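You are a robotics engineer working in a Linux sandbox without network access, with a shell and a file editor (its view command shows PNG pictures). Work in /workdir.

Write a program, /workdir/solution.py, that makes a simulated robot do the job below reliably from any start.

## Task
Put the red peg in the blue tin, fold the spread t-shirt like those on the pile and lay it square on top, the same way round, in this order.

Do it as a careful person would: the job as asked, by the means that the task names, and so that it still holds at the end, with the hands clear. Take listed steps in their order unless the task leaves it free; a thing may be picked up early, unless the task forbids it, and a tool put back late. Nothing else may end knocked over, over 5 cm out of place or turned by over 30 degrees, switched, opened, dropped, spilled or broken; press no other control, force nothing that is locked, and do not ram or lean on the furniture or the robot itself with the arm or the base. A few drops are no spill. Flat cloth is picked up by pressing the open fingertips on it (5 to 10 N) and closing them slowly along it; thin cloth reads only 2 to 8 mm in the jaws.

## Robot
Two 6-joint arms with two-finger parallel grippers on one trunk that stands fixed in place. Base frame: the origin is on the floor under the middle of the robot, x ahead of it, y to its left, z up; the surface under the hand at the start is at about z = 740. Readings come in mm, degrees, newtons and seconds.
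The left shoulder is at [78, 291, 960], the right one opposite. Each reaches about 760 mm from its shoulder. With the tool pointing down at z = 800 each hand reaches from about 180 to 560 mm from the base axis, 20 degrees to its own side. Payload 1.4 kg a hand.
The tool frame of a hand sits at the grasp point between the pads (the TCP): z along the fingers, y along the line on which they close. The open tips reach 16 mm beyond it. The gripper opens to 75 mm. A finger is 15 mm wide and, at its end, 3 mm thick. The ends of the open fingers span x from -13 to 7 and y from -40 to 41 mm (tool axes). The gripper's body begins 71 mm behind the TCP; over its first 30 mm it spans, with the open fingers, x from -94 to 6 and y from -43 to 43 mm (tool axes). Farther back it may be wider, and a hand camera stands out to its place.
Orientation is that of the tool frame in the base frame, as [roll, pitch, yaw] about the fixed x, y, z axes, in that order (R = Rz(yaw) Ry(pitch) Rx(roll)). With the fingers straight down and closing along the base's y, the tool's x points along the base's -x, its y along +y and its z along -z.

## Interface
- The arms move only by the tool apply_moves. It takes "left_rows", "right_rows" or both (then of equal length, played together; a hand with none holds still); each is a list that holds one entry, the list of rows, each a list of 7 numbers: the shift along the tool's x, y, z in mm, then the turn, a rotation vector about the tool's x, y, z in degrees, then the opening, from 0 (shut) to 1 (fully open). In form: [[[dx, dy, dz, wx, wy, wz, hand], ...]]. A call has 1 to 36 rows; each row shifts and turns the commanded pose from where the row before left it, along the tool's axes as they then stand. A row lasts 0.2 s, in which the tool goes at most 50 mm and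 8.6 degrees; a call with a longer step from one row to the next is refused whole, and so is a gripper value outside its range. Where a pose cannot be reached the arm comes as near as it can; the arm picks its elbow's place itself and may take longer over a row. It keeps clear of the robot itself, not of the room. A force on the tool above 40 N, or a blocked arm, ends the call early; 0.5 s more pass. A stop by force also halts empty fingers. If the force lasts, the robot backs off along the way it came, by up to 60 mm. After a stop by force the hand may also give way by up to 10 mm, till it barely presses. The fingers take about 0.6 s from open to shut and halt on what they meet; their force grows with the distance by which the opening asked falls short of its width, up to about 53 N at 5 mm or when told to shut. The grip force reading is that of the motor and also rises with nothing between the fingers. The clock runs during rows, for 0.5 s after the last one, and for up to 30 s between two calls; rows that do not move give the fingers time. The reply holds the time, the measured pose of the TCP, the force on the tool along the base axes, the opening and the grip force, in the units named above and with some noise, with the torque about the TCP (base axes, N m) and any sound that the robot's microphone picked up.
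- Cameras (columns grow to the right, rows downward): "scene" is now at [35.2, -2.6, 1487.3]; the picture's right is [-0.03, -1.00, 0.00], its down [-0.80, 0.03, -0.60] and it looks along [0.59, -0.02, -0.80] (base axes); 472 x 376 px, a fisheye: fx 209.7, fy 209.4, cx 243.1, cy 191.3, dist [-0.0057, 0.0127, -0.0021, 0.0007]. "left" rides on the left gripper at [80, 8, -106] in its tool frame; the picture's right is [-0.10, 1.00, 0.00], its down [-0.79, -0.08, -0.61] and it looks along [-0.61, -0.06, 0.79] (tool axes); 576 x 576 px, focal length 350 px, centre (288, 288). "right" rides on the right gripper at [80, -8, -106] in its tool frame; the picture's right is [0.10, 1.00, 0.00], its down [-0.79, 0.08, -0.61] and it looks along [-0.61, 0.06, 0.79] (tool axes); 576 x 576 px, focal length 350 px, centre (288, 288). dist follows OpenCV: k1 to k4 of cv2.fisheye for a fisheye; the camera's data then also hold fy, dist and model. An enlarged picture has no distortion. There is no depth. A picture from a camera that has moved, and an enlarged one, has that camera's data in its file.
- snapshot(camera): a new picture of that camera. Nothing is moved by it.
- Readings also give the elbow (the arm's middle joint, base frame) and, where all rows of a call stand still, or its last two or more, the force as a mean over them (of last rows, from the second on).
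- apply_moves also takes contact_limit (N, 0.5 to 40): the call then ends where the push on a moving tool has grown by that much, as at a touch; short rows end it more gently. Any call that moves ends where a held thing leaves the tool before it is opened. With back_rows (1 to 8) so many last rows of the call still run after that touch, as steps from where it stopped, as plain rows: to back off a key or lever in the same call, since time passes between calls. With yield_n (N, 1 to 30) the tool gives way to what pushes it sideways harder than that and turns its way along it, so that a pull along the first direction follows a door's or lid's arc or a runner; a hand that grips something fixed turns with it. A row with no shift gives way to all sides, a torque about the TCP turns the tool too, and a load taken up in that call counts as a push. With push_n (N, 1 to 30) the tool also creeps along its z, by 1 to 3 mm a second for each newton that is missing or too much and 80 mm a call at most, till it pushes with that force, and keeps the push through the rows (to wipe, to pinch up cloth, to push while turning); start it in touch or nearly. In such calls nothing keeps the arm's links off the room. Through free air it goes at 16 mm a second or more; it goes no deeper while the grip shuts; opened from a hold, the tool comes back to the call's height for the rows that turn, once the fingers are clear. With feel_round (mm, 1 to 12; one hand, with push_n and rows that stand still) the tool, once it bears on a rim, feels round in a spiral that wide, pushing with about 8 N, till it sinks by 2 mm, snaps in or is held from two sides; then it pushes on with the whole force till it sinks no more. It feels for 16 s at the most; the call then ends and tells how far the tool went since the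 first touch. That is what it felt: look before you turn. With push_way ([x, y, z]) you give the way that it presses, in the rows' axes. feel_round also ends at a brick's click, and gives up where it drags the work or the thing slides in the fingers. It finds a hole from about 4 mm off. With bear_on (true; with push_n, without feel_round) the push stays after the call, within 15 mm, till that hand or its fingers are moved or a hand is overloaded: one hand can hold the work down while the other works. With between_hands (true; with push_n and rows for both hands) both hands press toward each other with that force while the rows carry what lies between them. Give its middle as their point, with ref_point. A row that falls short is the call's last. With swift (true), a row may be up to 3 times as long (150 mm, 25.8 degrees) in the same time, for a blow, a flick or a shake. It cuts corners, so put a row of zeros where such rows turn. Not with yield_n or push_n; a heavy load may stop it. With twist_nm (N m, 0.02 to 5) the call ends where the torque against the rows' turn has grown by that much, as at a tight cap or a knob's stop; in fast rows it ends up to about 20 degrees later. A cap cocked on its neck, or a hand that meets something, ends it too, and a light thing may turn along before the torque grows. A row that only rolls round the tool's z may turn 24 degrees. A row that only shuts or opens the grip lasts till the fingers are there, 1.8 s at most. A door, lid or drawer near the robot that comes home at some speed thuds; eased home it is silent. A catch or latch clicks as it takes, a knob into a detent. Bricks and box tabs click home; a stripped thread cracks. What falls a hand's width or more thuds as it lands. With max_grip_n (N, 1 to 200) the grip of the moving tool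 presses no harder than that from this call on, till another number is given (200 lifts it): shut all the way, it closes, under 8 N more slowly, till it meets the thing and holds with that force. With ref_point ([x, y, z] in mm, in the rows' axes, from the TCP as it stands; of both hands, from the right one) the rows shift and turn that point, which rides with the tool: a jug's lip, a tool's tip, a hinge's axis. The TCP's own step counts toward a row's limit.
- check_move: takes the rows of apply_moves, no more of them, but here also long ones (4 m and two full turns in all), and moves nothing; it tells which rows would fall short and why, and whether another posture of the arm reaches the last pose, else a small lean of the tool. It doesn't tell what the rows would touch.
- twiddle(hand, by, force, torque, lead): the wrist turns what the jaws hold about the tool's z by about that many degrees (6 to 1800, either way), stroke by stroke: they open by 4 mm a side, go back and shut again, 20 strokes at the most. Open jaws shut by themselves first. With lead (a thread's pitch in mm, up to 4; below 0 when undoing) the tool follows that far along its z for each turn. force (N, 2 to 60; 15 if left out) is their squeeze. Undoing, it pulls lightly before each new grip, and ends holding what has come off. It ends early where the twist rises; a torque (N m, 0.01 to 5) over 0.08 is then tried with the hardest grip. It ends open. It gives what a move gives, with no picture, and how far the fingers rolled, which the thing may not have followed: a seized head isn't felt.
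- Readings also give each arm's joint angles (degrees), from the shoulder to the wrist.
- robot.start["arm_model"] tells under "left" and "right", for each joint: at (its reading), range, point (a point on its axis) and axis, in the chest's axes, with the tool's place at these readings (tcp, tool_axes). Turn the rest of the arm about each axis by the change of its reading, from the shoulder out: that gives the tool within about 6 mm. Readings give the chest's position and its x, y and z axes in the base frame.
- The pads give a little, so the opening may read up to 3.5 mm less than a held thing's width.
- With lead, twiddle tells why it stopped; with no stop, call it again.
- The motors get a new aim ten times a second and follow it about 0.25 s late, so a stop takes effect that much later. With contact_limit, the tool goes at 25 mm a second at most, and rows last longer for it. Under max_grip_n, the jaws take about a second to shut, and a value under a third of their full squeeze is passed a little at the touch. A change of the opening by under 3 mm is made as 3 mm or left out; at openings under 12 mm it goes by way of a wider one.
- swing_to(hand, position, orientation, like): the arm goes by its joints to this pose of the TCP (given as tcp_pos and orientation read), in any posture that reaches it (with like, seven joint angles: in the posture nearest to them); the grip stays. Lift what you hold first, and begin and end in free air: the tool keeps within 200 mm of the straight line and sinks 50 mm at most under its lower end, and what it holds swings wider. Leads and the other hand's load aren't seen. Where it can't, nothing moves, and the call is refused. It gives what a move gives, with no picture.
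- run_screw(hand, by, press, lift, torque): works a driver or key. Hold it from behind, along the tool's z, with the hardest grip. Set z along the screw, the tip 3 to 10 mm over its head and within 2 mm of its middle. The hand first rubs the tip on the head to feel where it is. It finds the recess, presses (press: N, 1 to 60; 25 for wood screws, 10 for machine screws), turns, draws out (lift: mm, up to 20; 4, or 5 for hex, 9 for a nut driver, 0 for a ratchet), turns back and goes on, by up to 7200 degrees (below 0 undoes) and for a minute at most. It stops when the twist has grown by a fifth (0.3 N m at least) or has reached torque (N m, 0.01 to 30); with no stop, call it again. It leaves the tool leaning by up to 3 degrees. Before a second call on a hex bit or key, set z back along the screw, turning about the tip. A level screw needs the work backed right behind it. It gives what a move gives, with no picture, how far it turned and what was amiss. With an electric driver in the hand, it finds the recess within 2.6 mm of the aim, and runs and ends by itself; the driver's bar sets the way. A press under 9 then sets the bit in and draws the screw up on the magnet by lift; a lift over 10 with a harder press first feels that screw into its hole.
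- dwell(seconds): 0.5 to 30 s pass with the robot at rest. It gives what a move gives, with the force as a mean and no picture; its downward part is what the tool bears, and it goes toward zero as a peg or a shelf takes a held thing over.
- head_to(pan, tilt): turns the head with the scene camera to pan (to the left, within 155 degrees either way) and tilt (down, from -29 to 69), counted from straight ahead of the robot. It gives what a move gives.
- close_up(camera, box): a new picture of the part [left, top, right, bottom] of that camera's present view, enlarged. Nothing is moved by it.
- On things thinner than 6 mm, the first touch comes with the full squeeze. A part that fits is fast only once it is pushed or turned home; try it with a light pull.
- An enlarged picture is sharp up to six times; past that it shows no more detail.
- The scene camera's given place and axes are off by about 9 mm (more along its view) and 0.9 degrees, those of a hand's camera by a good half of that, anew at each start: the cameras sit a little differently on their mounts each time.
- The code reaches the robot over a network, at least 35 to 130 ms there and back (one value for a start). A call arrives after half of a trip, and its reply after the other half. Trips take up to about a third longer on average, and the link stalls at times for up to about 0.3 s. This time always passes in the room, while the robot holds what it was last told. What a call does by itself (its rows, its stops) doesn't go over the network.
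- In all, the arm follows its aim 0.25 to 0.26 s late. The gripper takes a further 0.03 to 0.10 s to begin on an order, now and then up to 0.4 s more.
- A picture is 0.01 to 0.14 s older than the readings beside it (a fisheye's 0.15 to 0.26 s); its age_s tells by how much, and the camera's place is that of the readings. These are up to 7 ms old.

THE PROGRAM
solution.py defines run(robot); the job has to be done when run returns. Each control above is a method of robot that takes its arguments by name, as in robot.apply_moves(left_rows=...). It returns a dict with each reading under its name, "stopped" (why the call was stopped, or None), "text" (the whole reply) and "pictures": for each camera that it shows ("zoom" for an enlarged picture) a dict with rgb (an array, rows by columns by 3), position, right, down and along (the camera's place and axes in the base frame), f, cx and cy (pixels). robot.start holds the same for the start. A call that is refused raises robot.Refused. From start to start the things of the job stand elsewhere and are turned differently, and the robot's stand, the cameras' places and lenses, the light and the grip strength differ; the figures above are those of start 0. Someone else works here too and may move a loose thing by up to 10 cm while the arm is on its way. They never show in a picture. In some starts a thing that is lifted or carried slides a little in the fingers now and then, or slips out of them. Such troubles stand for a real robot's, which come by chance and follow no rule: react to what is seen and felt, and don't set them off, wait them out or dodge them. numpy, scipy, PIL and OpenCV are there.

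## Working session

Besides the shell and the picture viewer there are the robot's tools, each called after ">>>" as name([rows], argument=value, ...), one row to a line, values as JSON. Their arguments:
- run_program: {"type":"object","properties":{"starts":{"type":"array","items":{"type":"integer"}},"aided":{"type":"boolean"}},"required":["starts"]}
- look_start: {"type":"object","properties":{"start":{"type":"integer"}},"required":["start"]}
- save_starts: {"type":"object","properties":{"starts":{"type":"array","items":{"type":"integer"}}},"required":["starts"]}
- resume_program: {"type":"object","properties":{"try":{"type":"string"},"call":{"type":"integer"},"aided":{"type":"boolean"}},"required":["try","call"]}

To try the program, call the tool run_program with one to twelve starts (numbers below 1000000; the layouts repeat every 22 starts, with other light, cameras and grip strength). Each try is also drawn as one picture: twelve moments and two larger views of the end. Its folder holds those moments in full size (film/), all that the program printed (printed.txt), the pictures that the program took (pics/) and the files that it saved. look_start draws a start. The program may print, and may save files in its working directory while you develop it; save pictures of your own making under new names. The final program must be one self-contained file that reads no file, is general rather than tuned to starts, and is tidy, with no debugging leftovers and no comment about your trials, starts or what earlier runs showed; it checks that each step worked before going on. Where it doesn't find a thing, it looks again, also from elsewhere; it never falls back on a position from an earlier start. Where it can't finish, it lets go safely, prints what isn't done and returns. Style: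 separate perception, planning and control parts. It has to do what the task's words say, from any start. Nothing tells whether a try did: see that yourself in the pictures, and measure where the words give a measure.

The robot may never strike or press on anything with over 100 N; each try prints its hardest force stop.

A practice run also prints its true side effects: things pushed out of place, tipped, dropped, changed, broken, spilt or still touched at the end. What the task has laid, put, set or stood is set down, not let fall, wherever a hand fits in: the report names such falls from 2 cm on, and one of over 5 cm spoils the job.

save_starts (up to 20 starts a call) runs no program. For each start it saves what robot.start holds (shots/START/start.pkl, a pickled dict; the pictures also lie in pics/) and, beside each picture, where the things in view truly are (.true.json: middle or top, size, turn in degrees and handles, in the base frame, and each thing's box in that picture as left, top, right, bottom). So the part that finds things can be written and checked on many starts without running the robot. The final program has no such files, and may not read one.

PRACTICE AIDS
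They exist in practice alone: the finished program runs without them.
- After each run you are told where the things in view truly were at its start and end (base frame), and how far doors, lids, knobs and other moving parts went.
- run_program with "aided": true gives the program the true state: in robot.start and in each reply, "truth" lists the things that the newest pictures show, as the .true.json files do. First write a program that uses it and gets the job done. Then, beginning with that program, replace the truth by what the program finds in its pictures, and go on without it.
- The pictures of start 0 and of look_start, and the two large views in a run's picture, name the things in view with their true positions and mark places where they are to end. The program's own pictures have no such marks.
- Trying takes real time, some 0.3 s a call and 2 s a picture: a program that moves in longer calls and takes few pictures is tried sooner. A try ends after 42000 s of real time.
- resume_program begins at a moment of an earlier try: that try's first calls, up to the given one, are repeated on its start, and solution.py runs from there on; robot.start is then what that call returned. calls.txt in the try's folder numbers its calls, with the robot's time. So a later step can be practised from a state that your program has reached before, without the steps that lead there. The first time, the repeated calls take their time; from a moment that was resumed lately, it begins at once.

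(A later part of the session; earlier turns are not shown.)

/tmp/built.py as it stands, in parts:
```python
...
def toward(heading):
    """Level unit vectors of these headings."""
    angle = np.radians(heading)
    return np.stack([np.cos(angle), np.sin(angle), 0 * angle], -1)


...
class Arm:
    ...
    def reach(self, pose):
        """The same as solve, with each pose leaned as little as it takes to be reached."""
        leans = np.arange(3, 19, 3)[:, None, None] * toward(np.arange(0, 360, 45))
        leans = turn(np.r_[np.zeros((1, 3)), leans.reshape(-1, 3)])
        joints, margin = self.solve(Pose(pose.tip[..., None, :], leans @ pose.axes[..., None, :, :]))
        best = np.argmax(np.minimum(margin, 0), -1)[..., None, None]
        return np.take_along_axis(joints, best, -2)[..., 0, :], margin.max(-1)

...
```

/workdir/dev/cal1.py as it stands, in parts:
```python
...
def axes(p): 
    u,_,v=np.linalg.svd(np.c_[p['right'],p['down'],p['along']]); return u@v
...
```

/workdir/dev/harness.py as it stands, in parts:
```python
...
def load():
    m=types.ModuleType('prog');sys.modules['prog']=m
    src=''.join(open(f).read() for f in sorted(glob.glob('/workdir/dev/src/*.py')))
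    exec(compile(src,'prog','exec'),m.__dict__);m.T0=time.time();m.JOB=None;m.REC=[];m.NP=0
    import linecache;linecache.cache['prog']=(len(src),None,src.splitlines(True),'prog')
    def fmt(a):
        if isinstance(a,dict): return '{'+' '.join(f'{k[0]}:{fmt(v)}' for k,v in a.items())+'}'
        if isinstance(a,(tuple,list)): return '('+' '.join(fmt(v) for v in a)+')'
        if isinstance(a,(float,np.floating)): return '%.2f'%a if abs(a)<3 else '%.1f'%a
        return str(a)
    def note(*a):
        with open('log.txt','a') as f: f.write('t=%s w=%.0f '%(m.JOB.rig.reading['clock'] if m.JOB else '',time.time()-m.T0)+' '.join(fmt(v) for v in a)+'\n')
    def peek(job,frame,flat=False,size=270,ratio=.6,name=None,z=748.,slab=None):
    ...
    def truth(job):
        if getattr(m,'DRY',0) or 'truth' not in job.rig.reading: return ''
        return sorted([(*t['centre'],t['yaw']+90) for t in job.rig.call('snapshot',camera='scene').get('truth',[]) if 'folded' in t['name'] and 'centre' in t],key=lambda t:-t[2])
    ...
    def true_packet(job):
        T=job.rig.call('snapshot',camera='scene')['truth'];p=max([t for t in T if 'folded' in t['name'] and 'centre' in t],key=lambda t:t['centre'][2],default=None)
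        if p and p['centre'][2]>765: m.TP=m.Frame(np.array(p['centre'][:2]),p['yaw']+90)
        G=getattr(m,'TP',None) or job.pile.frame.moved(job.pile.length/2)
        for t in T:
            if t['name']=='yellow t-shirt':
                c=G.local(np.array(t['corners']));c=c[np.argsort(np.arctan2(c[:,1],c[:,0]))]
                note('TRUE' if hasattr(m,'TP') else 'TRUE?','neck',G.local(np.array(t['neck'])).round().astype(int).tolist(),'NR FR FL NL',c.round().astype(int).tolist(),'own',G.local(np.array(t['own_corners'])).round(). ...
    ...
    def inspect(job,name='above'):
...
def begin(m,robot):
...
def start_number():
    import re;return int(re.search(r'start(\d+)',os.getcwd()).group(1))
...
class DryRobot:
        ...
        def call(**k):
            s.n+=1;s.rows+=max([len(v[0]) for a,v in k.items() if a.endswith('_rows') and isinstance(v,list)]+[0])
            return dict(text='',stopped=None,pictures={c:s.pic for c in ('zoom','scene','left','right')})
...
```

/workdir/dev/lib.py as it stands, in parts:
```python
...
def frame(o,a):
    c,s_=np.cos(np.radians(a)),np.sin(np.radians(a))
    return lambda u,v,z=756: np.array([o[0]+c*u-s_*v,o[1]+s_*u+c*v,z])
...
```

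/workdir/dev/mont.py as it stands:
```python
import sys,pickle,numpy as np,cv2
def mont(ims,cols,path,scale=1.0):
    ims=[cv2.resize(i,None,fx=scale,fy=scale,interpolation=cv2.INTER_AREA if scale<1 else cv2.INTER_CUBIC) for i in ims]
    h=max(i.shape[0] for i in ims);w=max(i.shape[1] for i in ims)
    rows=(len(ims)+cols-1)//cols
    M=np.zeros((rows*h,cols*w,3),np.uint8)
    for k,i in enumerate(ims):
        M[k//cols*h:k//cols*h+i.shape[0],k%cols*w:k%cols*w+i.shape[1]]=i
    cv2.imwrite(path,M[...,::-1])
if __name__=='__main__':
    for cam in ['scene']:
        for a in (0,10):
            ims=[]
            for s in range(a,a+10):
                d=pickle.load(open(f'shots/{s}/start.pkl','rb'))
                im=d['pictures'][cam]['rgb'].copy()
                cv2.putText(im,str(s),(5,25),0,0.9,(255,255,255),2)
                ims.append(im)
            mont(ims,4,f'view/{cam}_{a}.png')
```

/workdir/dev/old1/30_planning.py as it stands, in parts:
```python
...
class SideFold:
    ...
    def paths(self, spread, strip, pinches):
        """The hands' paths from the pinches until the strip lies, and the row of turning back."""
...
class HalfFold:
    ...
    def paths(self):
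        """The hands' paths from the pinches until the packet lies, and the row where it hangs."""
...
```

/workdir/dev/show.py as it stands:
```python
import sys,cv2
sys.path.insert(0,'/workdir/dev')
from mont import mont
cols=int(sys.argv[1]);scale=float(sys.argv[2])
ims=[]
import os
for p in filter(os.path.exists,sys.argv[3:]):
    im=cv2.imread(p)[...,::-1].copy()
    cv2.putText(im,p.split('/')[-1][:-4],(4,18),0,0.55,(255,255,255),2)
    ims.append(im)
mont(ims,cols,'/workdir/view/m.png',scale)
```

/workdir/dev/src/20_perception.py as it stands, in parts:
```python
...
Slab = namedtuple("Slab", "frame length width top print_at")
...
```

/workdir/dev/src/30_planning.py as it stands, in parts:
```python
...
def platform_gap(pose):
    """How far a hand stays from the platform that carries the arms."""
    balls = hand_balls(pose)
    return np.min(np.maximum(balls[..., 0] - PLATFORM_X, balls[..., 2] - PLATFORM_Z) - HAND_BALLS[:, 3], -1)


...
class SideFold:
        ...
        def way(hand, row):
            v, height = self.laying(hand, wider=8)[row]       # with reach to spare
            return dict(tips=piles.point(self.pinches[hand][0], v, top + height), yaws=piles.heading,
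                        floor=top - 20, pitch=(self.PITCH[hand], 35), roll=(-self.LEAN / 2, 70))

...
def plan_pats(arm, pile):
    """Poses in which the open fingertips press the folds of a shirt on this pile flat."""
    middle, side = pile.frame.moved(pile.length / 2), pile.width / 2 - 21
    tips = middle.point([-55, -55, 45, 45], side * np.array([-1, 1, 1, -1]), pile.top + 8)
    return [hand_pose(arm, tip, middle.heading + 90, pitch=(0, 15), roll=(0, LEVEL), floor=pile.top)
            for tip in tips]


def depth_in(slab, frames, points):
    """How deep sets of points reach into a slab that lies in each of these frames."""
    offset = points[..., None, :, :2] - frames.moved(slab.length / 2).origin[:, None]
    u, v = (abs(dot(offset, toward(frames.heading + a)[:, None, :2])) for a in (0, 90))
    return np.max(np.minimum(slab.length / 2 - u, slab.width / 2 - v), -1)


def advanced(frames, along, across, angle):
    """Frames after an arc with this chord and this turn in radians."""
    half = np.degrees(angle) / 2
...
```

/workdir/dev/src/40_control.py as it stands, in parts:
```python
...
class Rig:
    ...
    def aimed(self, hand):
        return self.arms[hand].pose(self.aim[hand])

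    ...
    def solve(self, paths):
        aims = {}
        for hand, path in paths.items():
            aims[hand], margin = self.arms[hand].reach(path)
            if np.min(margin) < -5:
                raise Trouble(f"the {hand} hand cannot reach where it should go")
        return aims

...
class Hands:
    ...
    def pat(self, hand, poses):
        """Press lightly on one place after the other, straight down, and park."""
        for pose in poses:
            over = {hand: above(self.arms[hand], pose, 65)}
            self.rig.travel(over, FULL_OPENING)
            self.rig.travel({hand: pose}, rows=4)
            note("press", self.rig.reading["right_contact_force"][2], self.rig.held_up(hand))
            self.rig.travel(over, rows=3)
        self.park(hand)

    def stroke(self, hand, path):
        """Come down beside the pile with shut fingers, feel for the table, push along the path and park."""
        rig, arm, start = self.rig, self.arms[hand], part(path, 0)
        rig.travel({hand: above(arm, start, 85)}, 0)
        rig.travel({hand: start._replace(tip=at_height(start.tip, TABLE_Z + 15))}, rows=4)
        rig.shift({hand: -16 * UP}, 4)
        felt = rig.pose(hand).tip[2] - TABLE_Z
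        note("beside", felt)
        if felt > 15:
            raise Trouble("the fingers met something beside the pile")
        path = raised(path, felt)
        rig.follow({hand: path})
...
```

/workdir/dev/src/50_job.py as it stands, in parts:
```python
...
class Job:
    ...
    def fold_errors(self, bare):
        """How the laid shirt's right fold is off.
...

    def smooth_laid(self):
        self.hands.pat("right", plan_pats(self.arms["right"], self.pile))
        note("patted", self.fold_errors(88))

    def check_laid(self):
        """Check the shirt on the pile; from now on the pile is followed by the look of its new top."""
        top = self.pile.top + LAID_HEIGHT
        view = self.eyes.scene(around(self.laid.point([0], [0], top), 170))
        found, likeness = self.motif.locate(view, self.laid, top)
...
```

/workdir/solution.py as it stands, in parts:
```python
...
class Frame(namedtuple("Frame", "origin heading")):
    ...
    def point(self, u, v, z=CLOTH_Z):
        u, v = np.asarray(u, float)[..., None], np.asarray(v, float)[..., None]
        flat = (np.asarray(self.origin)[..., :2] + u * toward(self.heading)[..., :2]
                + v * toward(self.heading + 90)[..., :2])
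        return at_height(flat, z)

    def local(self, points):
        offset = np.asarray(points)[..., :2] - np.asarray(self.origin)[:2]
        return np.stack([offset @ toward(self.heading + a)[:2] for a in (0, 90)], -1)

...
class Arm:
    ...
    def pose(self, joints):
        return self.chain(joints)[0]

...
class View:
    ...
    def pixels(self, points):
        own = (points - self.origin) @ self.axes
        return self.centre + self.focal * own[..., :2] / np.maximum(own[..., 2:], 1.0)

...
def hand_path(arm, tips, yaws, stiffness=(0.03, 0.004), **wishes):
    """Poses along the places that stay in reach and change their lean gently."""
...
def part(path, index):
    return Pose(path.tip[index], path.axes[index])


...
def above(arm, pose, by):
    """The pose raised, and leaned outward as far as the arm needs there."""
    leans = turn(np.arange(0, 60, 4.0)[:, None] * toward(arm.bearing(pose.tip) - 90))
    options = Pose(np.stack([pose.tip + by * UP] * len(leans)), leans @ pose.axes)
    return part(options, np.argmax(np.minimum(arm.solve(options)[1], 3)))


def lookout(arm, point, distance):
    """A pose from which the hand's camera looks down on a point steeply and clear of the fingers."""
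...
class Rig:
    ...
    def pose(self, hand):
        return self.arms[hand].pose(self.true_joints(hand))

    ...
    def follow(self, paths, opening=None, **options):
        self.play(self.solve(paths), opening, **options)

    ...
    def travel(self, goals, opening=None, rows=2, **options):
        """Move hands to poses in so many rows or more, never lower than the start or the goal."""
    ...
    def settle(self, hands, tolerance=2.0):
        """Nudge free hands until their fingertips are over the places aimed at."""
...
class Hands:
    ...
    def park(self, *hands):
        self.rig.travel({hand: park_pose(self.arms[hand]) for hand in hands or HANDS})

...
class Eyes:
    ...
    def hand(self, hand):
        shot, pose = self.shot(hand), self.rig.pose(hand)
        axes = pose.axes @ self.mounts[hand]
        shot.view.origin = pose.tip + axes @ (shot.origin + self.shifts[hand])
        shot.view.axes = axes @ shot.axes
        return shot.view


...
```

```bash
cd /workdir; sed -n 395,470p dev/src/30_planning.py; grep -n "^def \|^class \|    def " dev/src/10_base.py dev/src/20_perception.py | cut -c1-150; for s in 582 514 494 575; do tail -1 runs/044_start$s/calls.txt; ls runs/044_start$s/ck_o*; done
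```

```text
def depth_in(slab, frames, points):
    """How deep sets of points reach into a slab that lies in each of these frames."""
    offset = points[..., None, :, :2] - frames.moved(slab.length / 2).origin[:, None]
    u, v = (abs(dot(offset, toward(frames.heading + a)[:, None, :2])) for a in (0, 90))
    return np.max(np.minimum(slab.length / 2 - u, slab.width / 2 - v), -1)


def advanced(frames, along, across, angle):
    """Frames after an arc with this chord and this turn in radians."""
    half = np.degrees(angle) / 2
    return frames.moved(0 * half, 0 * half, half).moved(along, across, half)


def arc_between(start, end):
    angle = wrap(end.heading - start.heading)
    along, across = (dot(end.origin - start.origin, toward(start.heading + angle / 2 + a)[..., :2])
                     for a in (0, 90))
    return along, across, np.radians(angle)


class Shove:
    """Strokes of the shut fingertips against the pile's sides that slide it over the table.

    A stroke drives the pile across itself. It can slant only a little, but it steers by
    meeting the pile off its middle, so a few strokes reach any place, as a car is parked.
    Frames lie at the pile's middle.
    """

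    SPIN_RADIUS = 84.0      # how far from the pile's middle its friction acts
    SLANT = 0.17            # more, and the fingers slip along the side
    RUN_UP = 38.0
    HEIGHT = 9.0            # of the fingertips over the table
    LEAN = {1: 18.0, -1: 27.0}      # by the way of the stroke: 1 to the left, -1 to the right

    def __init__(self, arm, slab, near_edge):
        self.arm, self.end, self.half = arm, slab.length / 2, slab.width / 2
        self.farthest, self.nearest = self.end - 40, near_edge + self.end - 10
        self.contact = {1: self.half, -1: self.half - 4}    # how far out the fingers meet the pile

    def turn_of(self, place, along, across):
        return (place * across + np.sign(across) * self.half * along) / self.SPIN_RADIUS ** 2

    def nearest_stroke(self, along, across, angle):
        """The fingers' place along the side, and the arc that a stroke can give, for a wished arc."""
        across = np.copysign(np.maximum(abs(across), 0.1), across)
        along = np.clip(along, -self.SLANT * abs(across), self.SLANT * abs(across))
        place = (angle - self.turn_of(0, along, across)) * self.SPIN_RADIUS ** 2 / across
        return np.clip(place, -self.farthest, self.farthest), along, across

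    def error(self, start, goal):
        """About how far the pile's corners are from their places."""
        along, across, angle = arc_between(start, goal)
        return np.hypot(along, abs(across) + self.end * abs(angle))

    def first_stroke(self, start, goal, way, tolerance):
        """The first of the best three strokes or fewer; none goes past the goal along the way."""
        place, slant, across = (a.ravel() for a in np.meshgrid(
            np.linspace(-1, 1, 11) * self.farthest, [-self.SLANT, 0, self.SLANT],
            np.outer([-1, 1], [10, 20, 32, 45, 60, 80, 100, 125])))
        options = np.c_[np.zeros(3), [place, slant * abs(across), across]]
        options = options[:, abs(self.turn_of(*options)) < 0.55]
        arcs = options[1], options[2], self.turn_of(*options)

        def effort(place, along, across):
            return (across != 0) * (1 + (across / 150) ** 2 + (self.turn_of(place, along, across) / 0.5) ** 2)

        def trespass(frames):
            return (excess(way * (frames.origin[..., 1] - goal.origin[1]) / 8 - 1)
                    + excess((self.nearest - frames.origin[..., 0]) / 8))

        first = advanced(start, *arcs)
        second = advanced(Frame(first.origin[:, None], first.heading[:, None]), *arcs)
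        along, across, angle = arc_between(second, goal)
        last = self.nearest_stroke(along, across, angle)
dev/src/10_base.py:26:class Trouble(Exception):
dev/src/10_base.py:30:class Slip(Trouble):
dev/src/10_base.py:42:def turn(vector):
dev/src/10_base.py:49:def turn_vector(matrix):
dev/src/10_base.py:53:def apply(matrix, vector):
dev/src/10_base.py:57:def inverse(matrix):
dev/src/10_base.py:61:def dot(a, b):
dev/src/10_base.py:65:def norm(vector):
dev/src/10_base.py:69:def unit(vector):
dev/src/10_base.py:73:def wrap(angle):
dev/src/10_base.py:77:def heading_of(vector):
dev/src/10_base.py:81:def toward(heading):
dev/src/10_base.py:87:def at_height(points, z):
dev/src/10_base.py:92:def nearest_rotation(matrix):
dev/src/10_base.py:97:def hand_axes(yaw, pitch=0.0, roll=0.0):
dev/src/10_base.py:108:def resample(points, step):
dev/src/10_base.py:116:class Frame(namedtuple("Frame", "origin heading")):
dev/src/10_base.py:119:    def point(self, u, v, z=CLOTH_Z):
dev/src/10_base.py:125:    def local(self, points):
dev/src/10_base.py:129:    def moved(self, u=0.0, v=0.0, by=0.0):
dev/src/10_base.py:133:class Arm:
dev/src/10_base.py:140:    def __init__(self, start, hand):
dev/src/10_base.py:154:    def chain(self, joints):
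dev/src/10_base.py:166:    def pose(self, joints):
dev/src/10_base.py:169:    def solve(self, pose):
dev/src/10_base.py:177:        def planar(vector, facing=home_heading):
dev/src/10_base.py:206:    def reach(self, pose):
dev/src/10_base.py:214:    def loads(self, joints):
dev/src/10_base.py:226:    def error(self, joints):
dev/src/10_base.py:230:    def bearing(self, points):
dev/src/20_perception.py:6:def robust_fit(residuals, spread, scales):
dev/src/20_perception.py:23:def meet_level(origin, rays, z):
dev/src/20_perception.py:28:def grown(mask, size):
dev/src/20_perception.py:32:def shrunk(mask, size):
dev/src/20_perception.py:36:def blobs(mask):
dev/src/20_perception.py:43:def area_of(polygon):
dev/src/20_perception.py:47:def centroid_of(polygon):
dev/src/20_perception.py:52:class View:
dev/src/20_perception.py:55:    def __init__(self, picture):
dev/src/20_perception.py:67:    def rays(self, pixels):
dev/src/20_perception.py:71:    def on_level(self, pixels, z):
dev/src/20_perception.py:74:    def pixels(self, points):
dev/src/20_perception.py:78:    def covered_by(self, points):
dev/src/20_perception.py:84:    def from_above(self, image, frame, z, half, step):
dev/src/20_perception.py:90:    def cloth_edge(self, count=400):
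dev/src/20_perception.py:98:def fisheye_pixels(picture, points):
dev/src/20_perception.py:105:class Outline:
dev/src/20_perception.py:108:    def __init__(self, points):
dev/src/20_perception.py:116:    def distance(self, points):
dev/src/20_perception.py:124:def smoothed(border):
dev/src/20_perception.py:128:def find_table(view):
dev/src/20_perception.py:137:def find_shirts(view, table):
dev/src/20_perception.py:139:    def area(border):
dev/src/20_perception.py:150:def shirt_frame(border):
dev/src/20_perception.py:155:    def lopsidedness(heading):
dev/src/20_perception.py:167:class Shirt:
dev/src/20_perception.py:170:    def __init__(self, border, print_at):
dev/src/20_perception.py:176:    def shoulder_drop(self, v):
dev/src/20_perception.py:181:    def doubled(self, length):
dev/src/20_perception.py:187:class Motif:
dev/src/20_perception.py:193:    def __init__(self, view, frame, z):
dev/src/20_perception.py:196:    def match(self, view, frame, z, reach, step):
dev/src/20_perception.py:202:    def locate(self, view, guess, z, reach=60, swing=36):
dev/src/20_perception.py:215:def slab_corners(slab):
dev/src/20_perception.py:220:def border_round(view, point):
dev/src/20_perception.py:228:def misshape(view, frame, outline):
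dev/src/20_perception.py:234:def lower_edge(view, motif, z, across):
dev/src/20_perception.py:242:class RightSide:
dev/src/20_perception.py:245:    def __init__(self, view, slab):
dev/src/20_perception.py:255:    def lower_corner(self):
dev/src/20_perception.py:264:def measure_slab(view, motif, top):
dev/src/20_perception.py:274:def find_print(view, border):
dev/src/20_perception.py:284:def crossing(sights):
dev/src/20_perception.py:294:class Block(namedtuple("Block", "frame length width height")):
dev/src/20_perception.py:298:    def centre(self):
dev/src/20_perception.py:302:def block_corners(block, base=TABLE_Z):
dev/src/20_perception.py:307:def tin_rims(tin):
dev/src/20_perception.py:312:def fit_silhouette(sights, corners, spread):
dev/src/20_perception.py:322:    def misfit(x):
dev/src/20_perception.py:330:def fit_block(sights, guess, size_spread, base=TABLE_Z):
dev/src/20_perception.py:331:    def block(x):
dev/src/20_perception.py:338:def rough_block(points, height):
dev/src/20_perception.py:346:def find_peg(view, allowed, base=TABLE_Z):
dev/src/20_perception.py:355:def find_tin(view, allowed, known=None):
dev/src/20_perception.py:367:    def tin(x):
dev/src/20_perception.py:376:def fingertip_shift(shots, gap):
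dev/src/20_perception.py:397:def calibrate(arms, shots, shifts, scene, border):
dev/src/20_perception.py:417:    def unpack(x):
dev/src/20_perception.py:422:    def misfit(x):
219 346.9 s dwell
runs/044_start582/ck_overhead_346.9.pkl
244 377.2 s dwell
runs/044_start514/ck_overhead_377.2.pkl
231 353.0 s dwell
runs/044_start494/ck_overhead_353.0.pkl
218 347.4 s dwell
runs/044_start575/ck_overhead_347.4.pkl
```

```bash
cd /workdir; sed -n 95,107p dev/src/10_base.py; sed -n 135,175p dev/src/30_planning.py; sed -n 50,97p dev/src/20_perception.py; sed -n 476,500p dev/src/30_planning.py; tail -4 runs/044_start582/log.txt | cut -c1-250; python3 dev/show.py 1 1.6 runs/044_start582/pics/$(ls runs/044_start582/pics | grep right.png | tail -2 | head -1)
```

```text
def hand_axes(yaw, pitch=0.0, roll=0.0):
    """Fingers down, closing across the heading yaw, then leaned.

    Pitch swings the fingers toward that heading and keeps both tips level;
    roll swings them to the left of it.
    """
    yaw, pitch, roll = (np.asarray(a, float)[..., None] for a in (yaw, pitch, roll))
    return (turn(yaw * UP) @ turn(roll * [1, 0, 0]) @ turn(pitch * [0, -1, 0])
            @ np.diag([-1.0, 1.0, -1.0]))


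def raised(pose, by):
    return pose._replace(tip=pose.tip + by * UP)


def above(arm, pose, by):
    """The pose raised, and leaned outward as far as the arm needs there."""
    leans = turn(np.arange(0, 60, 4.0)[:, None] * toward(arm.bearing(pose.tip) - 90))
    options = Pose(np.stack([pose.tip + by * UP] * len(leans)), leans @ pose.axes)
    return part(options, np.argmax(np.minimum(arm.solve(options)[1], 3)))


def lookout(arm, point, distance):
    """A pose from which the hand's camera looks down on a point steeply and clear of the fingers."""
    pitch, nearer = (a.ravel() for a in np.meshgrid(np.arange(-20, 50, 5.0), np.arange(0, 100, 20.0)))
    axes = hand_axes(arm.bearing(point), pitch)
    sight = (distance - nearer)[:, None] * unit(np.array([-0.3, 0, 1]))
    options = Pose(point - apply(axes, HAND_BALLS[0, :3] + sight), axes)
    cost = (pitch / 20 + nearer / 50 + excess((6 - arm.solve(options)[1]) / 2)
            + excess((25 - platform_gap(options)) / 5))
    return part(options, np.argmin(cost))


def park_pose(arm):
    """Beside the arm's base, where it hides little of the table."""
    base = arm.pivots[0]
    heading, yaw = (10.0, 0.0) if base[1] > 0 else (-68.0, -30.0)
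    return Pose(at_height(base + 215 * toward(heading), 955), hand_axes(yaw))


def survey_poses(arm, shirt, spread, shot, count=12):
    """Varied poses from which a hand's camera sees the shirt's edge run two ways."""
    random = np.random.default_rng(0)
    side, tries = np.sign(arm.pivots[0, 1]), 1500
    tips = spread.point(random.uniform(-30, shirt.length, tries),
                        side * random.uniform(-0.6, 1.0, tries) * shirt.half_span,
                        random.choice([825.0, 825.0, 880.0, 950.0], tries))
    bearing = arm.bearing(tips)
    lean = turn(random.uniform(0, 35, (tries, 1)) * toward(bearing - 90))
    poses = Pose(tips, lean @ hand_axes(bearing + random.uniform(-105, 105, tries)))
    joints, margin = arm.solve(poses)
    edge, normals = spread.point(*shirt.outline.points[::2].T), shirt.outline.normals[::2]


class View:
    """An undistorted picture, sorted into colours, with its camera's place and axes."""

    def __init__(self, picture):
        self.origin = np.array(picture["position"], float)
        self.axes = nearest_rotation(np.c_[picture["right"], picture["down"], picture["along"]])
        self.focal, self.centre = picture["f"], np.array([picture["cx"], picture["cy"]])
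        r, g, b = cv2.split(cv2.GaussianBlur(np.float32(picture["rgb"]), (0, 0), 1.0))
        self.brightness, self.tints = g, np.dstack([r, g, b]) / (r + g + b + 10)[..., None]
        yellow_from = np.minimum(0.15 * (g + b + 20), 0.6 * (255 - b) + 4)
        self.cloth = (g - b > yellow_from) & (g > 0.5 * r) & (r > 35)
        self.table = (b - g > 0.02 * (g + b + 20)) & (r > 1.15 * g) & (b > 0.6 * r) & (r > 25)
        self.red = (r > 1.9 * g) & (r > 1.6 * b) & (r > 50) & (b > 0.55 * g)
        self.blue = (b > 1.25 * r) & (b > 1.1 * g) & (b > 20)

    def rays(self, pixels):
        """Directions in the camera's own axes."""
        return at_height((pixels - self.centre) / self.focal, 1.0)

    def on_level(self, pixels, z):
        return meet_level(self.origin, self.rays(pixels) @ self.axes.T, z)

    def pixels(self, points):
        own = (points - self.origin) @ self.axes
        return self.centre + self.focal * own[..., :2] / np.maximum(own[..., 2:], 1.0)

    def covered_by(self, points):
        """Mask of the convex hull of these points."""
        mask = np.zeros(self.cloth.shape, np.uint8)
        hull = cv2.convexHull(np.int32(np.clip(self.pixels(points), -5000, 5000)))
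        return cv2.fillConvexPoly(mask, hull, 1) > 0

    def from_above(self, image, frame, z, half, step):
        """An image of this view redrawn on the level z: rows go along u, columns along v."""
        marks = np.arange(-half, half + step / 2, step)
        pixels = np.float32(self.pixels(frame.point(*np.meshgrid(marks, marks, indexing="ij"), z)) - 0.5)
        return cv2.remap(np.float32(image), pixels, None, cv2.INTER_LINEAR, borderMode=cv2.BORDER_REPLICATE)

    def cloth_edge(self, count=400):
        """Pixels where cloth borders on the bare table."""
        edge = self.cloth & ~shrunk(self.cloth, 3) & grown(shrunk(self.table, 3), 9)
        rows, columns = np.nonzero(edge & grown(shrunk(self.cloth, 7), 11))
        keep = np.linspace(0, len(rows) - 1, min(count, len(rows))).astype(int)
        return np.c_[columns[keep], rows[keep]] + 0.5



    def path(self, start, place, along, across):
        """The hand's path for a stroke, run-up and retreat included, and where it leaves the pile."""
        side = int(np.sign(across))
        shares = np.r_[0, 0, 0, 0, eased(int(abs(across) / 11) + 2), 1]
        frames = advanced(start, *np.outer([along, across, self.turn_of(place, along, across)], shares))
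        out = np.full(len(shares), self.contact[side])
        out[:4] = out[0] + np.array([1, 0.55, 0.2, 0]) * (self.half + self.RUN_UP - out[0])
        out[-1] += 25
        tips = frames.point(place, -side * out, TABLE_Z + self.HEIGHT)
        return hand_path(self.arm, tips, frames.heading, stiffness=(0.3, 0.3), pitch=(5, 25),
                         roll=(side * self.LEAN[side], 6), floor=TABLE_Z - 10), some(frames, -1)

    def learn(self, across, expected, found):
        """Take it that the fingers met the pile about as much too late as it fell short."""
        side = int(np.sign(across))
        self.contact[side] -= 0.6 * np.clip(side * arc_between(found, expected)[1], -15, 15)


def plan_places(half_fold, side_fold, shirt, spread, pile, room):
    """Where the doubled shirt and the pile should lie for the side fold."""
    length, outline = half_fold.length, shirt.doubled(half_fold.length)
    rim = outline.points[::10]
    body = np.clip(rim, [0, -shirt.half_width], [length, shirt.half_width])
    piles = placements(room.near_edge + np.arange(120, 271, 20), np.arange(-350, -199, 25),
t=334.4 w=1313 checkpoint smoothlaid
t=334.4 w=1313 packet print off [-0.3 -3. ] -6.0 0.96
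t=335.6 w=1314 checkpoint checklaid
t=346.9 w=1321 checkpoint overhead
```

View /workdir/view/m.png

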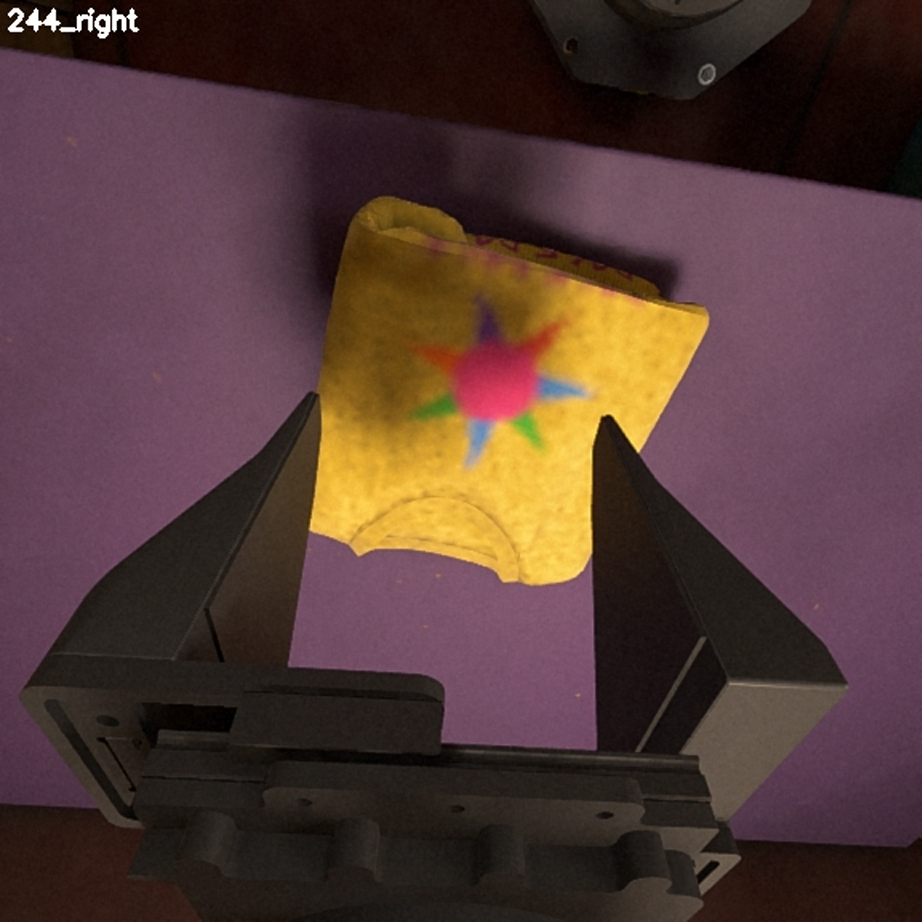

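```bash
cd /workdir; cat > dev/wrapper3.py <<'E'
import sys; sys.path.insert(0,'/workdir/dev')
from harness import *
def overhead(m,job,name,top):
    F=job.pile.frame
    job.rig.travel({'right':m.lookout(job.arms['right'],F.point(50,-30,top+10),250)},75)
    job.rig.call('dwell',seconds=.5);view=job.eyes.hand('right')
    U,V=np.meshgrid(np.arange(60,-40,-.6),np.arange(130,-130,-.6),indexing='ij')
    im=cv2.remap(m.LAST,np.float32(view.pixels(F.point(U,V,top+10))-.5),None,1);c=F.local(view.origin)
    for a in range(-150,151,10): cv2.line(im,(0,int((60-a)/.6)),(12 if a%50 else 25,int((60-a)/.6)),(255,255,255))
    cv2.putText(im,'%d %s cam %d %d %d'%(start_number(),name,*c,view.origin[2]-top),(30,162),0,.45,(255,255,255),1);cv2.imwrite('o_%s.png'%name,im[...,::-1])
def push(m,job,v,u,z,roll=-20):
    F=job.pile.frame;arm=job.arms['right'];rig=job.rig
    path=m.hand_path(arm,F.point(np.r_[np.linspace(-32,u,6),-20,-32],v,z),np.full(8,F.heading+90),pitch=(0,15),roll=(roll,5),floor=z-10,stiffness=(.3,.3))
    start=m.part(path,0)
    rig.travel({'right':m.above(arm,start,70)},0)
    rig.travel({'right':start},rows=4);rig.settle(['right'])
    rig.follow({'right':m.part(path,np.s_[:6])})
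    m.note('pushed',v,u,z,F.local(rig.pose('right').tip),rig.pose('right').tip[2],rig.reading['right_contact_force'],path.axes[0][:,2])
    m.peek(job,F,False,90,1.2,'p%d_%d_%d'%(-v,u,z),z)
    rig.follow({'right':m.part(path,np.s_[6:])})
    rig.travel({'right':m.above(arm,start,70)},rows=3)
def run(robot):
    m=load();job,done=begin(m,robot);top=job.pile.top-m.LAID_HEIGHT
    try:
        m.true_packet(job);m.note('pile',job.pile.frame,job.pile.length,top,m.truth(job))
        overhead(m,job,'0',top)
        for k,(u,z) in enumerate(((-5,top-8),(1,top-8),(8,top+2))):
            for v in (-52,-76): push(m,job,v,u,z)
            overhead(m,job,str(k+1),top);m.true_packet(job);m.note(m.truth(job))
        job.hands.park('right')
    except Exception: m.note(traceback.format_exc())
E
cp dev/wrapper3.py solution.py
```

```text
(no output)
```

>>> resume_program(try="044_start582", call=219, aided=true)

```text
start 582: the program ran to its end; ended at 422 s after 61 calls; force stops 0; side effects: shirt pile was pushed out of place; picture: runs/046_start582/film.png
truly, at the start (base frame, mm): red peg middle [503.0, 110.0, 748.0], turned -48.0 degrees; blue tin inside top [481.0, 226.0, 744.0], turned -6.0 degrees; yellow t-shirt middle [551.0, -139.0, 742.0], its own corners (two of the hem, then the upper outer ends) [[303.0, 2.0, 742.0], [338.0, -329.0, 742.0], [692.0, -378.0, 743.0], [639.0, 124.0, 743.0]], the middle of its top edge [753.0, -118.0, 742.0], 100% lying open; blue tin middle [481.0, 226.0, 763.0], turned -96.0 degrees; folded yellow t-shirt middle [472.0, -480.0, 771.0], turned -75.0 degrees; folded yellow t-shirt middle [486.0, -479.0, 750.0], turned -77.0 degrees
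truly, at the end (base frame, mm): red peg middle [482.0, 227.0, 752.0], turned -10.0 degrees; blue tin inside top [481.0, 226.0, 744.0], turned -6.0 degrees; yellow t-shirt middle [445.0, -242.0, 792.0], its own corners (two of the hem, then the upper outer ends) [[557.0, -202.0, 783.0], [521.0, -248.0, 783.0], [460.0, -194.0, 783.0], [474.0, -280.0, 791.0]], the middle of its top edge [558.0, -251.0, 784.0], 29% lying open; blue tin middle [481.0, 226.0, 763.0], turned -96.0 degrees; folded yellow t-shirt middle [458.0, -241.0, 771.0], turned -90.0 degrees
```

```bash
cd /workdir; cut -c1-230 runs/046_start582/log.txt; python3 dev/show.py 2 1.3 runs/046_start582/o_*.png; cp view/m.png view/m1.png; python3 dev/show.py 3 0.9 runs/046_start582/p*.png
```

```text
t=346.9 w=0 resumed /workdir/runs/044_start582/ck_overhead_346.9.pkl 0.00
t=346.9 w=1 TRUE neck (100 -11) NR FR FL NL ((-117 -86) (87 -102) (95 88) (-100 101)) own ((98 38) (61 -8) (1 47) (14 -39)) 815 0.29
t=346.9 w=1 pile ([ 331.8 -247.3] -4.0) 221.8 776.1 ((452.0 -243.0 771.0 -3.0) (462.0 -252.0 750.0 -5.0))
t=359.2 w=14 pushed -52 -5 768.1 [ -6.6 -53.1] 769.0 (-3.7 0.10 1.30) [ 0.3 -0.  -0.9]
t=366.5 w=31 pushed -76 -5 768.1 [ -4.8 -76. ] 769.8 (-2.70 1.10 1.20) [ 0.3 -0.  -0.9]
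t=373.6 w=44 TRUE neck (100 -11) NR FR FL NL ((-115 -85) (87 -102) (95 88) (-100 101)) own ((98 38) (61 -8) (1 47) (15 -39)) 816 0.28
t=373.6 w=45 ((452.0 -243.0 771.0 -3.0) (462.0 -252.0 750.0 -5.0))
t=380.9 w=53 pushed -52 1 768.1 [ -3.7 -53.2] 768.3 (-3.9 0.40 1.60) [ 0.3 -0.  -0.9]
t=388.9 w=70 pushed -76 1 768.1 [ -2.7 -77.3] 768.3 (-3.1 0.80 1.40) [ 0.3 -0.  -0.9]
t=395.9 w=84 TRUE neck (100 -10) NR FR FL NL ((-115 -85) (88 -101) (95 88) (-100 101)) own ((98 39) (62 -8) (1 47) (15 -39)) 816 0.28
t=395.9 w=84 ((452.0 -243.0 771.0 -3.0) (462.0 -251.0 750.0 -5.0))
t=403.3 w=94 pushed -52 8 778.1 [  5.4 -54.1] 778.5 (-3.4 0.10 2.00) [ 0.3 -0.  -0.9]
t=411.8 w=112 pushed -76 8 778.1 [  5.9 -77.2] 778.6 (-3.1 0.70 0.10) [ 0.3 -0.  -0.9]
t=418.8 w=126 TRUE neck (100 -10) NR FR FL NL ((-114 -85) (89 -100) (95 88) (-100 101)) own ((99 39) (63 -7) (2 47) (16 -39)) 816 0.29
t=418.8 w=127 ((458.0 -241.0 771.0 0.00) (463.0 -251.0 750.0 -5.0))
```

View /workdir/view/m1.png

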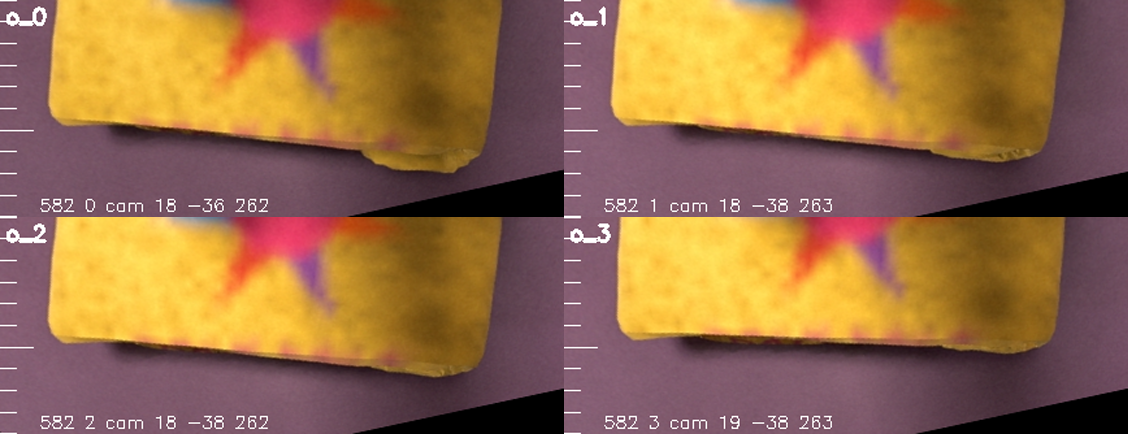

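View /workdir/view/m.png

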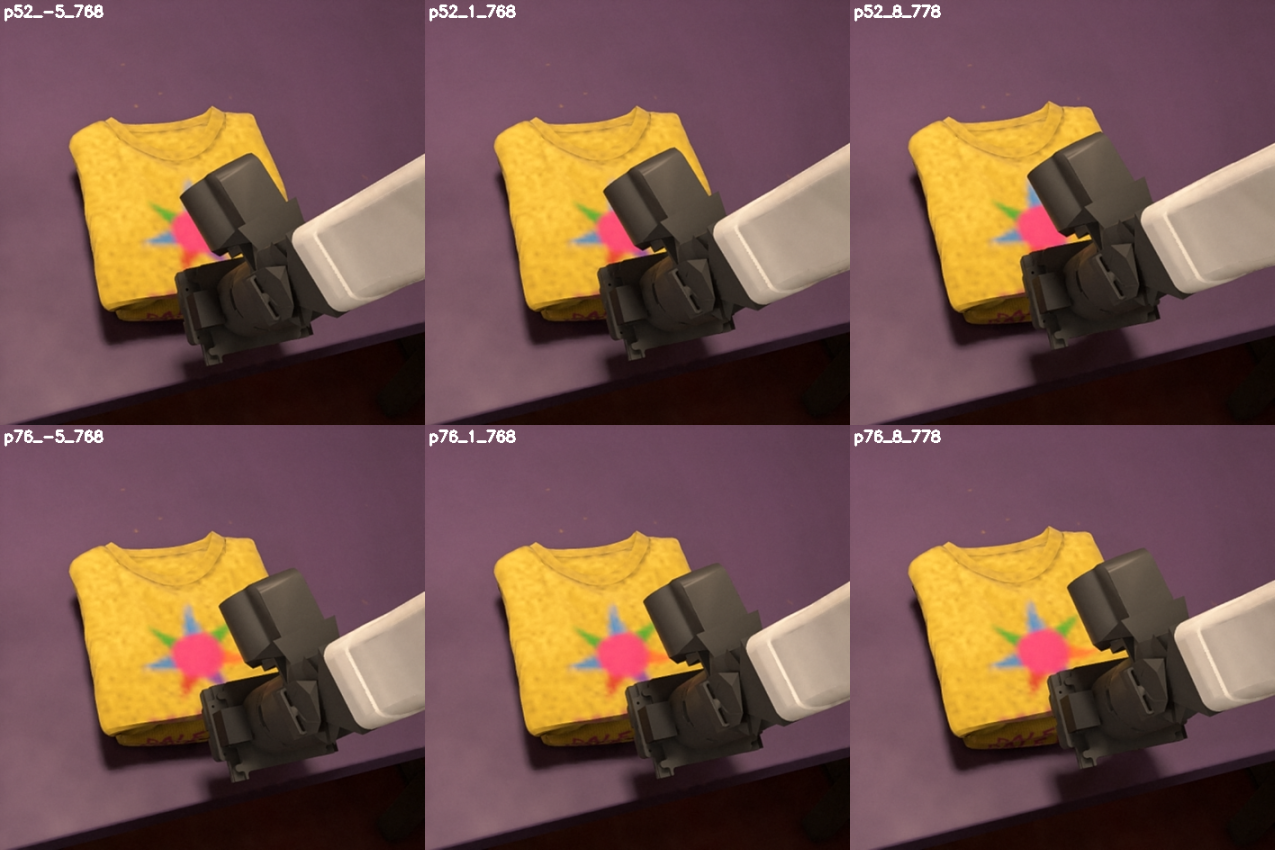

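```bash
cd /workdir; mkdir -p dev/old14; cp dev/src/* dev/old14/
python3 - <<'E'
p='dev/src/30_planning.py';s=open(p).read()
s=s.replace('''            for tip in tips]


def depth_in(''','''            for tip in tips]


def plan_tucks(arm, pile):
    """Paths on which the shut fingertips push cloth back that stands out over this pile's lower end."""
    u = np.array([-42, -28, -18, -10, -4, -1, -20, -42])
    return [hand_path(arm, pile.frame.point(u, v, pile.top - 8), np.full(len(u), pile.frame.heading + 90),
                      stiffness=(0.3, 0.3), pitch=(0, 15), roll=(-20, 5), floor=pile.top - 20)
            for v in (-24, -50, -76)]


def depth_in(''')
open(p,'w').write(s)
p='dev/src/40_control.py';s=open(p).read()
s=s.replace('''        """Press lightly on one place after the other, straight down, and park."""''','''        """Press lightly on one place after the other, straight down."""''')
s=s.replace('''            self.rig.travel(over, rows=3)
        self.park(hand)

''','''            self.rig.travel(over, rows=3)

    def tuck(self, hand, paths):
        """Come down with shut fingers, push along one path after the other, and rise."""
        rig, arm = self.rig, self.arms[hand]
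        rig.travel({hand: above(arm, part(paths[0], 0), 75)}, 0)
        for path in paths:
            rig.travel({hand: part(path, 0)}, rows=3)
            rig.settle([hand])
            note("tuck from", rig.pose(hand).tip - rig.aimed(hand).tip)
            rig.follow({hand: path})
        rig.travel({hand: above(arm, part(paths[-1], -1), 75)}, rows=3)

''')
open(p,'w').write(s)
p='dev/src/50_job.py';s=open(p).read()
s=s.replace('''    def smooth_laid(self):
        self.hands.pat("right", plan_pats(self.arms["right"], self.pile))
        note("patted", self.fold_errors(88))
''','''    def smooth_laid(self):
        """Pat the laid shirt's folds flat and make its lower end flush with the pile."""
        self.hands.pat("right", plan_pats(self.arms["right"], self.pile))
        inspect(self, "before")
        self.hands.tuck("right", plan_tucks(self.arms["right"], self.pile))
        self.hands.park("right")
        inspect(self, "after")
''')
open(p,'w').write(s)
E
diff -r dev/old14 dev/src | head -70; cat > dev/t17.py <<'E'
import sys,glob,pickle,re,numpy as np
sys.path.insert(0,'/workdir/dev')
from harness import *
m=load();m.Slab.__new__.__defaults__=(0,);seen={}
for f in sorted(glob.glob('runs/*/ck_foldsides*'))[::-1]:
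    s=int(re.search(r'start(\d+)',f).group(1))
    if seen.get(s%22,0)>=2: continue
    try: j=pickle.load(open(f,'rb'))
    except Exception as e: continue
    seen[s%22]=seen.get(s%22,0)+1;arm=j.arms['right'];P=m.plan_tucks(arm,j.pile);pats=m.plan_pats(arm,j.pile)
    a,b=m.above(arm,m.part(P[0],0),75),m.above(arm,m.part(P[-1],-1),75);c=m.above(arm,pats[-1],65)
    ja,jc=arm.solve(a)[0],arm.solve(c)[0];way=arm.pose(jc+np.linspace(0,1,9)[:,None]*(ja-jc))
    print(s%22,s,j.pile.frame.origin.round(),round(j.pile.frame.heading),'margin',[int(arm.reach(p)[1].min()) for p in P+[a,b]],'gap',[int(m.platform_gap(p).min()) for p in P+[a,b]],'lean',[int(np.degrees(np.arcsin(p.axes[5][:,2]@m.toward(j.pile.frame.heading)))) for p in P],'swing',int(abs(ja-jc).max()),int(way.tip[:,2].min()))
print(sorted(seen))
E
python3 dev/t17.py | sort -n
```

```text
diff -r dev/old14/30_planning.py dev/src/30_planning.py
396a397,404
> def plan_tucks(arm, pile):
>     """Paths on which the shut fingertips push cloth back that stands out over this pile's lower end."""
>     u = np.array([-42, -28, -18, -10, -4, -1, -20, -42])
>     return [hand_path(arm, pile.frame.point(u, v, pile.top - 8), np.full(len(u), pile.frame.heading + 90),
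>                       stiffness=(0.3, 0.3), pitch=(0, 15), roll=(-20, 5), floor=pile.top - 20)
>             for v in (-24, -50, -76)]
> 
> 
diff -r dev/old14/40_control.py dev/src/40_control.py
292c292
<         """Press lightly on one place after the other, straight down, and park."""
---
>         """Press lightly on one place after the other, straight down."""
299c299,309
<         self.park(hand)
---
> 
>     def tuck(self, hand, paths):
>         """Come down with shut fingers, push along one path after the other, and rise."""
>         rig, arm = self.rig, self.arms[hand]
>         rig.travel({hand: above(arm, part(paths[0], 0), 75)}, 0)
>         for path in paths:
>             rig.travel({hand: part(path, 0)}, rows=3)
>             rig.settle([hand])
>             note("tuck from", rig.pose(hand).tip - rig.aimed(hand).tip)
>             rig.follow({hand: path})
>         rig.travel({hand: above(arm, part(paths[-1], -1), 75)}, rows=3)
diff -r dev/old14/50_job.py dev/src/50_job.py
357a358
>         """Pat the laid shirt's folds flat and make its lower end flush with the pile."""
359c360,363
<         note("patted", self.fold_errors(88))
---
>         inspect(self, "before")
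>         self.hands.tuck("right", plan_tucks(self.arms["right"], self.pile))
>         self.hands.park("right")
>         inspect(self, "after")
0 418 [ 303. -248.] -16 margin [39, 38, 36, 40, 37] gap [19, 14, 17, 27, 24] lean [14, 14, 14] swing 49 842
0 440 [ 322. -220.] -17 margin [40, 39, 34, 43, 39] gap [25, 19, 21, 36, 28] lean [20, 19, 15] swing 55 843
[0, 1, 2, 3, 4, 5, 6, 7, 8, 9, 10, 11, 12, 13, 14, 15, 16, 17, 18, 19, 20, 21]
1 397 [ 331. -318.] -5 margin [29, 29, 23, 36, 29] gap [26, 23, 21, 42, 37] lean [19, 19, 19] swing 73 845
1 419 [ 330. -296.] -5 margin [30, 29, 28, 38, 30] gap [24, 22, 20, 41, 37] lean [19, 19, 19] swing 71 845
2 398 [ 334. -246.] -6 margin [34, 31, 29, 42, 38] gap [29, 26, 24, 46, 41] lean [19, 19, 19] swing 69 842
2 420 [ 343. -241.] -6 margin [37, 34, 32, 43, 40] gap [39, 36, 33, 55, 50] lean [19, 19, 19] swing 70 845
3 443 [ 274. -231.] -24 margin [45, 44, 43, 39, 35] gap [14, 14, 9, 29, 18] lean [12, 8, 7] swing 54 839
3 575 [ 263. -237.] -21 margin [44, 43, 42, 37, 34] gap [14, 9, 11, 22, 11] lean [8, 7, 3] swing 51 834
4 378 [ 322. -288.] 7 margin [28, 21, 21, 35, 21] gap [27, 16, 19, 37, 35] lean [14, 19, 19] swing 68 840
4 510 [ 325. -294.] -5 margin [28, 28, 27, 37, 33] gap [19, 20, 18, 36, 33] lean [19, 19, 19] swing 71 842
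5 533 [ 335. -222.] -17 margin [43, 37, 32, 43, 40] gap [37, 30, 22, 37, 33] lean [19, 19, 19] swing 57 842
5 577 [ 333. -223.] -17 margin [42, 37, 32, 43, 40] gap [36, 28, 21, 37, 32] lean [19, 19, 19] swing 57 843
6 336 [ 284. -219.] -17 margin [46, 45, 43, 39, 36] gap [14, 13, 14, 22, 17] lean [14, 13, 9] swing 43 845
6 380 [ 300. -251.] -15 margin [38, 40, 35, 39, 36] gap [16, 13, 15, 23, 20] lean [14, 14, 14] swing 50 844
7 381 [ 286. -227.] -15 margin [45, 44, 42, 39, 36] gap [15, 13, 15, 20, 17] lean [14, 13, 9] swing 40 845
7 447 [ 297. -203.] -14 margin [45, 45, 41, 41, 38] gap [15, 12, 15, 20, 18] lean [14, 14, 14] swing 44 844
8 492 [ 369. -245.] -5 margin [42, 40, 38, 45, 41] gap [64, 62, 59, 64, 62] lean [19, 19, 19] swing 78 842
8 514 [ 354. -244.] -6 margin [38, 36, 34, 44, 41] gap [49, 47, 44, 57, 57] lean [19, 19, 19] swing 74 838
9 471 [ 284. -223.] -14 margin [46, 45, 42, 39, 36] gap [16, 12, 15, 21, 16] lean [14, 13, 9] swing 43 844
9 515 [ 298. -217.] -17 margin [46, 45, 45, 41, 38] gap [14, 12, 15, 25, 23] lean [14, 14, 13] swing 42 841
10 516 [ 338. -247.] -4 margin [34, 32, 30, 42, 39] gap [32, 30, 28, 50, 46] lean [19, 19, 19] swing 70 843
10 582 [ 332. -247.] -4 margin [33, 31, 29, 41, 37] gap [26, 24, 22, 43, 40] lean [19, 19, 19] swing 69 843
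11 429 [ 349. -299.] -3 margin [34, 31, 26, 38, 31] gap [43, 41, 40, 61, 58] lean [19, 19, 19] swing 77 841
11 583 [ 345. -298.] -3 margin [33, 32, 26, 38, 32] gap [39, 37, 35, 56, 53] lean [19, 19, 19] swing 76 841
12 540 [ 360. -289.] 7 margin [31, 26, 20, 32, 20] gap [51, 54, 57, 63, 63] lean [19, 19, 19] swing 82 843
12 540 [ 361. -290.] 7 margin [31, 26, 20, 32, 20] gap [51, 54, 58, 64, 64] lean [19, 19, 19] swing 82 845
13 519 [ 329. -226.] -16 margin [40, 35, 33, 43, 40] gap [31, 24, 19, 36, 31] lean [19, 19, 19] swing 58 842
13 519 [ 331. -222.] -16 margin [42, 36, 32, 43, 39] gap [34, 27, 19, 38, 30] lean [19, 19, 19] swing 57 844
14 410 [ 306. -253.] -15 margin [35, 34, 35, 40, 37] gap [21, 16, 13, 27, 22] lean [14, 14, 14] swing 54 844
14 520 [ 305. -299.] -2 margin [30, 28, 27, 37, 32] gap [16, 15, 14, 26, 24] lean [14, 14, 14] swing 62 839
15 345 [ 350. -294.] -5 margin [34, 33, 28, 40, 34] gap [44, 42, 40, 61, 57] lean [19, 19, 19] swing 76 846
15 521 [ 328. -292.] -7 margin [30, 28, 28, 38, 35] gap [23, 21, 21, 40, 35] lean [19, 19, 19] swing 71 842
16 434 [ 335. -280.] 3 margin [30, 28, 24, 35, 28] gap [26, 27, 29, 44, 47] lean [19, 19, 19] swing 75 845
16 522 [ 332. -283.] 4 margin [29, 25, 23, 34, 25] gap [22, 24, 27, 40, 44] lean [20, 20, 20] swing 74 845
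17 545 [ 326. -301.] -15 margin [31, 28, 27, 39, 35] gap [27, 21, 20, 36, 29] lean [19, 19, 19] swing 67 842
17 545 [ 326. -310.] -12 margin [30, 28, 27, 37, 35] gap [25, 20, 19, 36, 30] lean [20, 20, 19] swing 69 842
18 524 [ 359. -249.] -3 margin [39, 37, 35, 44, 38] gap [53, 52, 50, 60, 60] lean [19, 19, 19] swing 76 840
18 524 [ 383. -246.] -3 margin [44, 42, 37, 46, 43] gap [76, 75, 73, 76, 73] lean [19, 19, 19] swing 84 839
19 525 [ 320. -269.] -6 margin [31, 30, 28, 39, 35] gap [19, 20, 17, 34, 30] lean [19, 19, 19] swing 65 843
19 547 [ 320. -291.] -5 margin [29, 28, 27, 37, 34] gap [18, 19, 16, 33, 30] lean [19, 19, 19] swing 68 847
20 350 [ 314. -226.] -15 margin [42, 36, 34, 42, 38] gap [20, 22, 16, 30, 24] lean [19, 15, 14] swing 51 843
20 350 [ 334. -222.] -16 margin [42, 36, 32, 43, 39] gap [36, 29, 22, 39, 34] lean [19, 19, 19] swing 59 842
21 461 [ 305. -250.] -15 margin [35, 34, 36, 39, 37] gap [21, 15, 12, 26, 21] lean [14, 14, 14] swing 53 841
21 461 [ 308. -251.] -15 margin [36, 34, 33, 40, 37] gap [15, 18, 13, 25, 21] lean [19, 14, 14] swing 54 840
```

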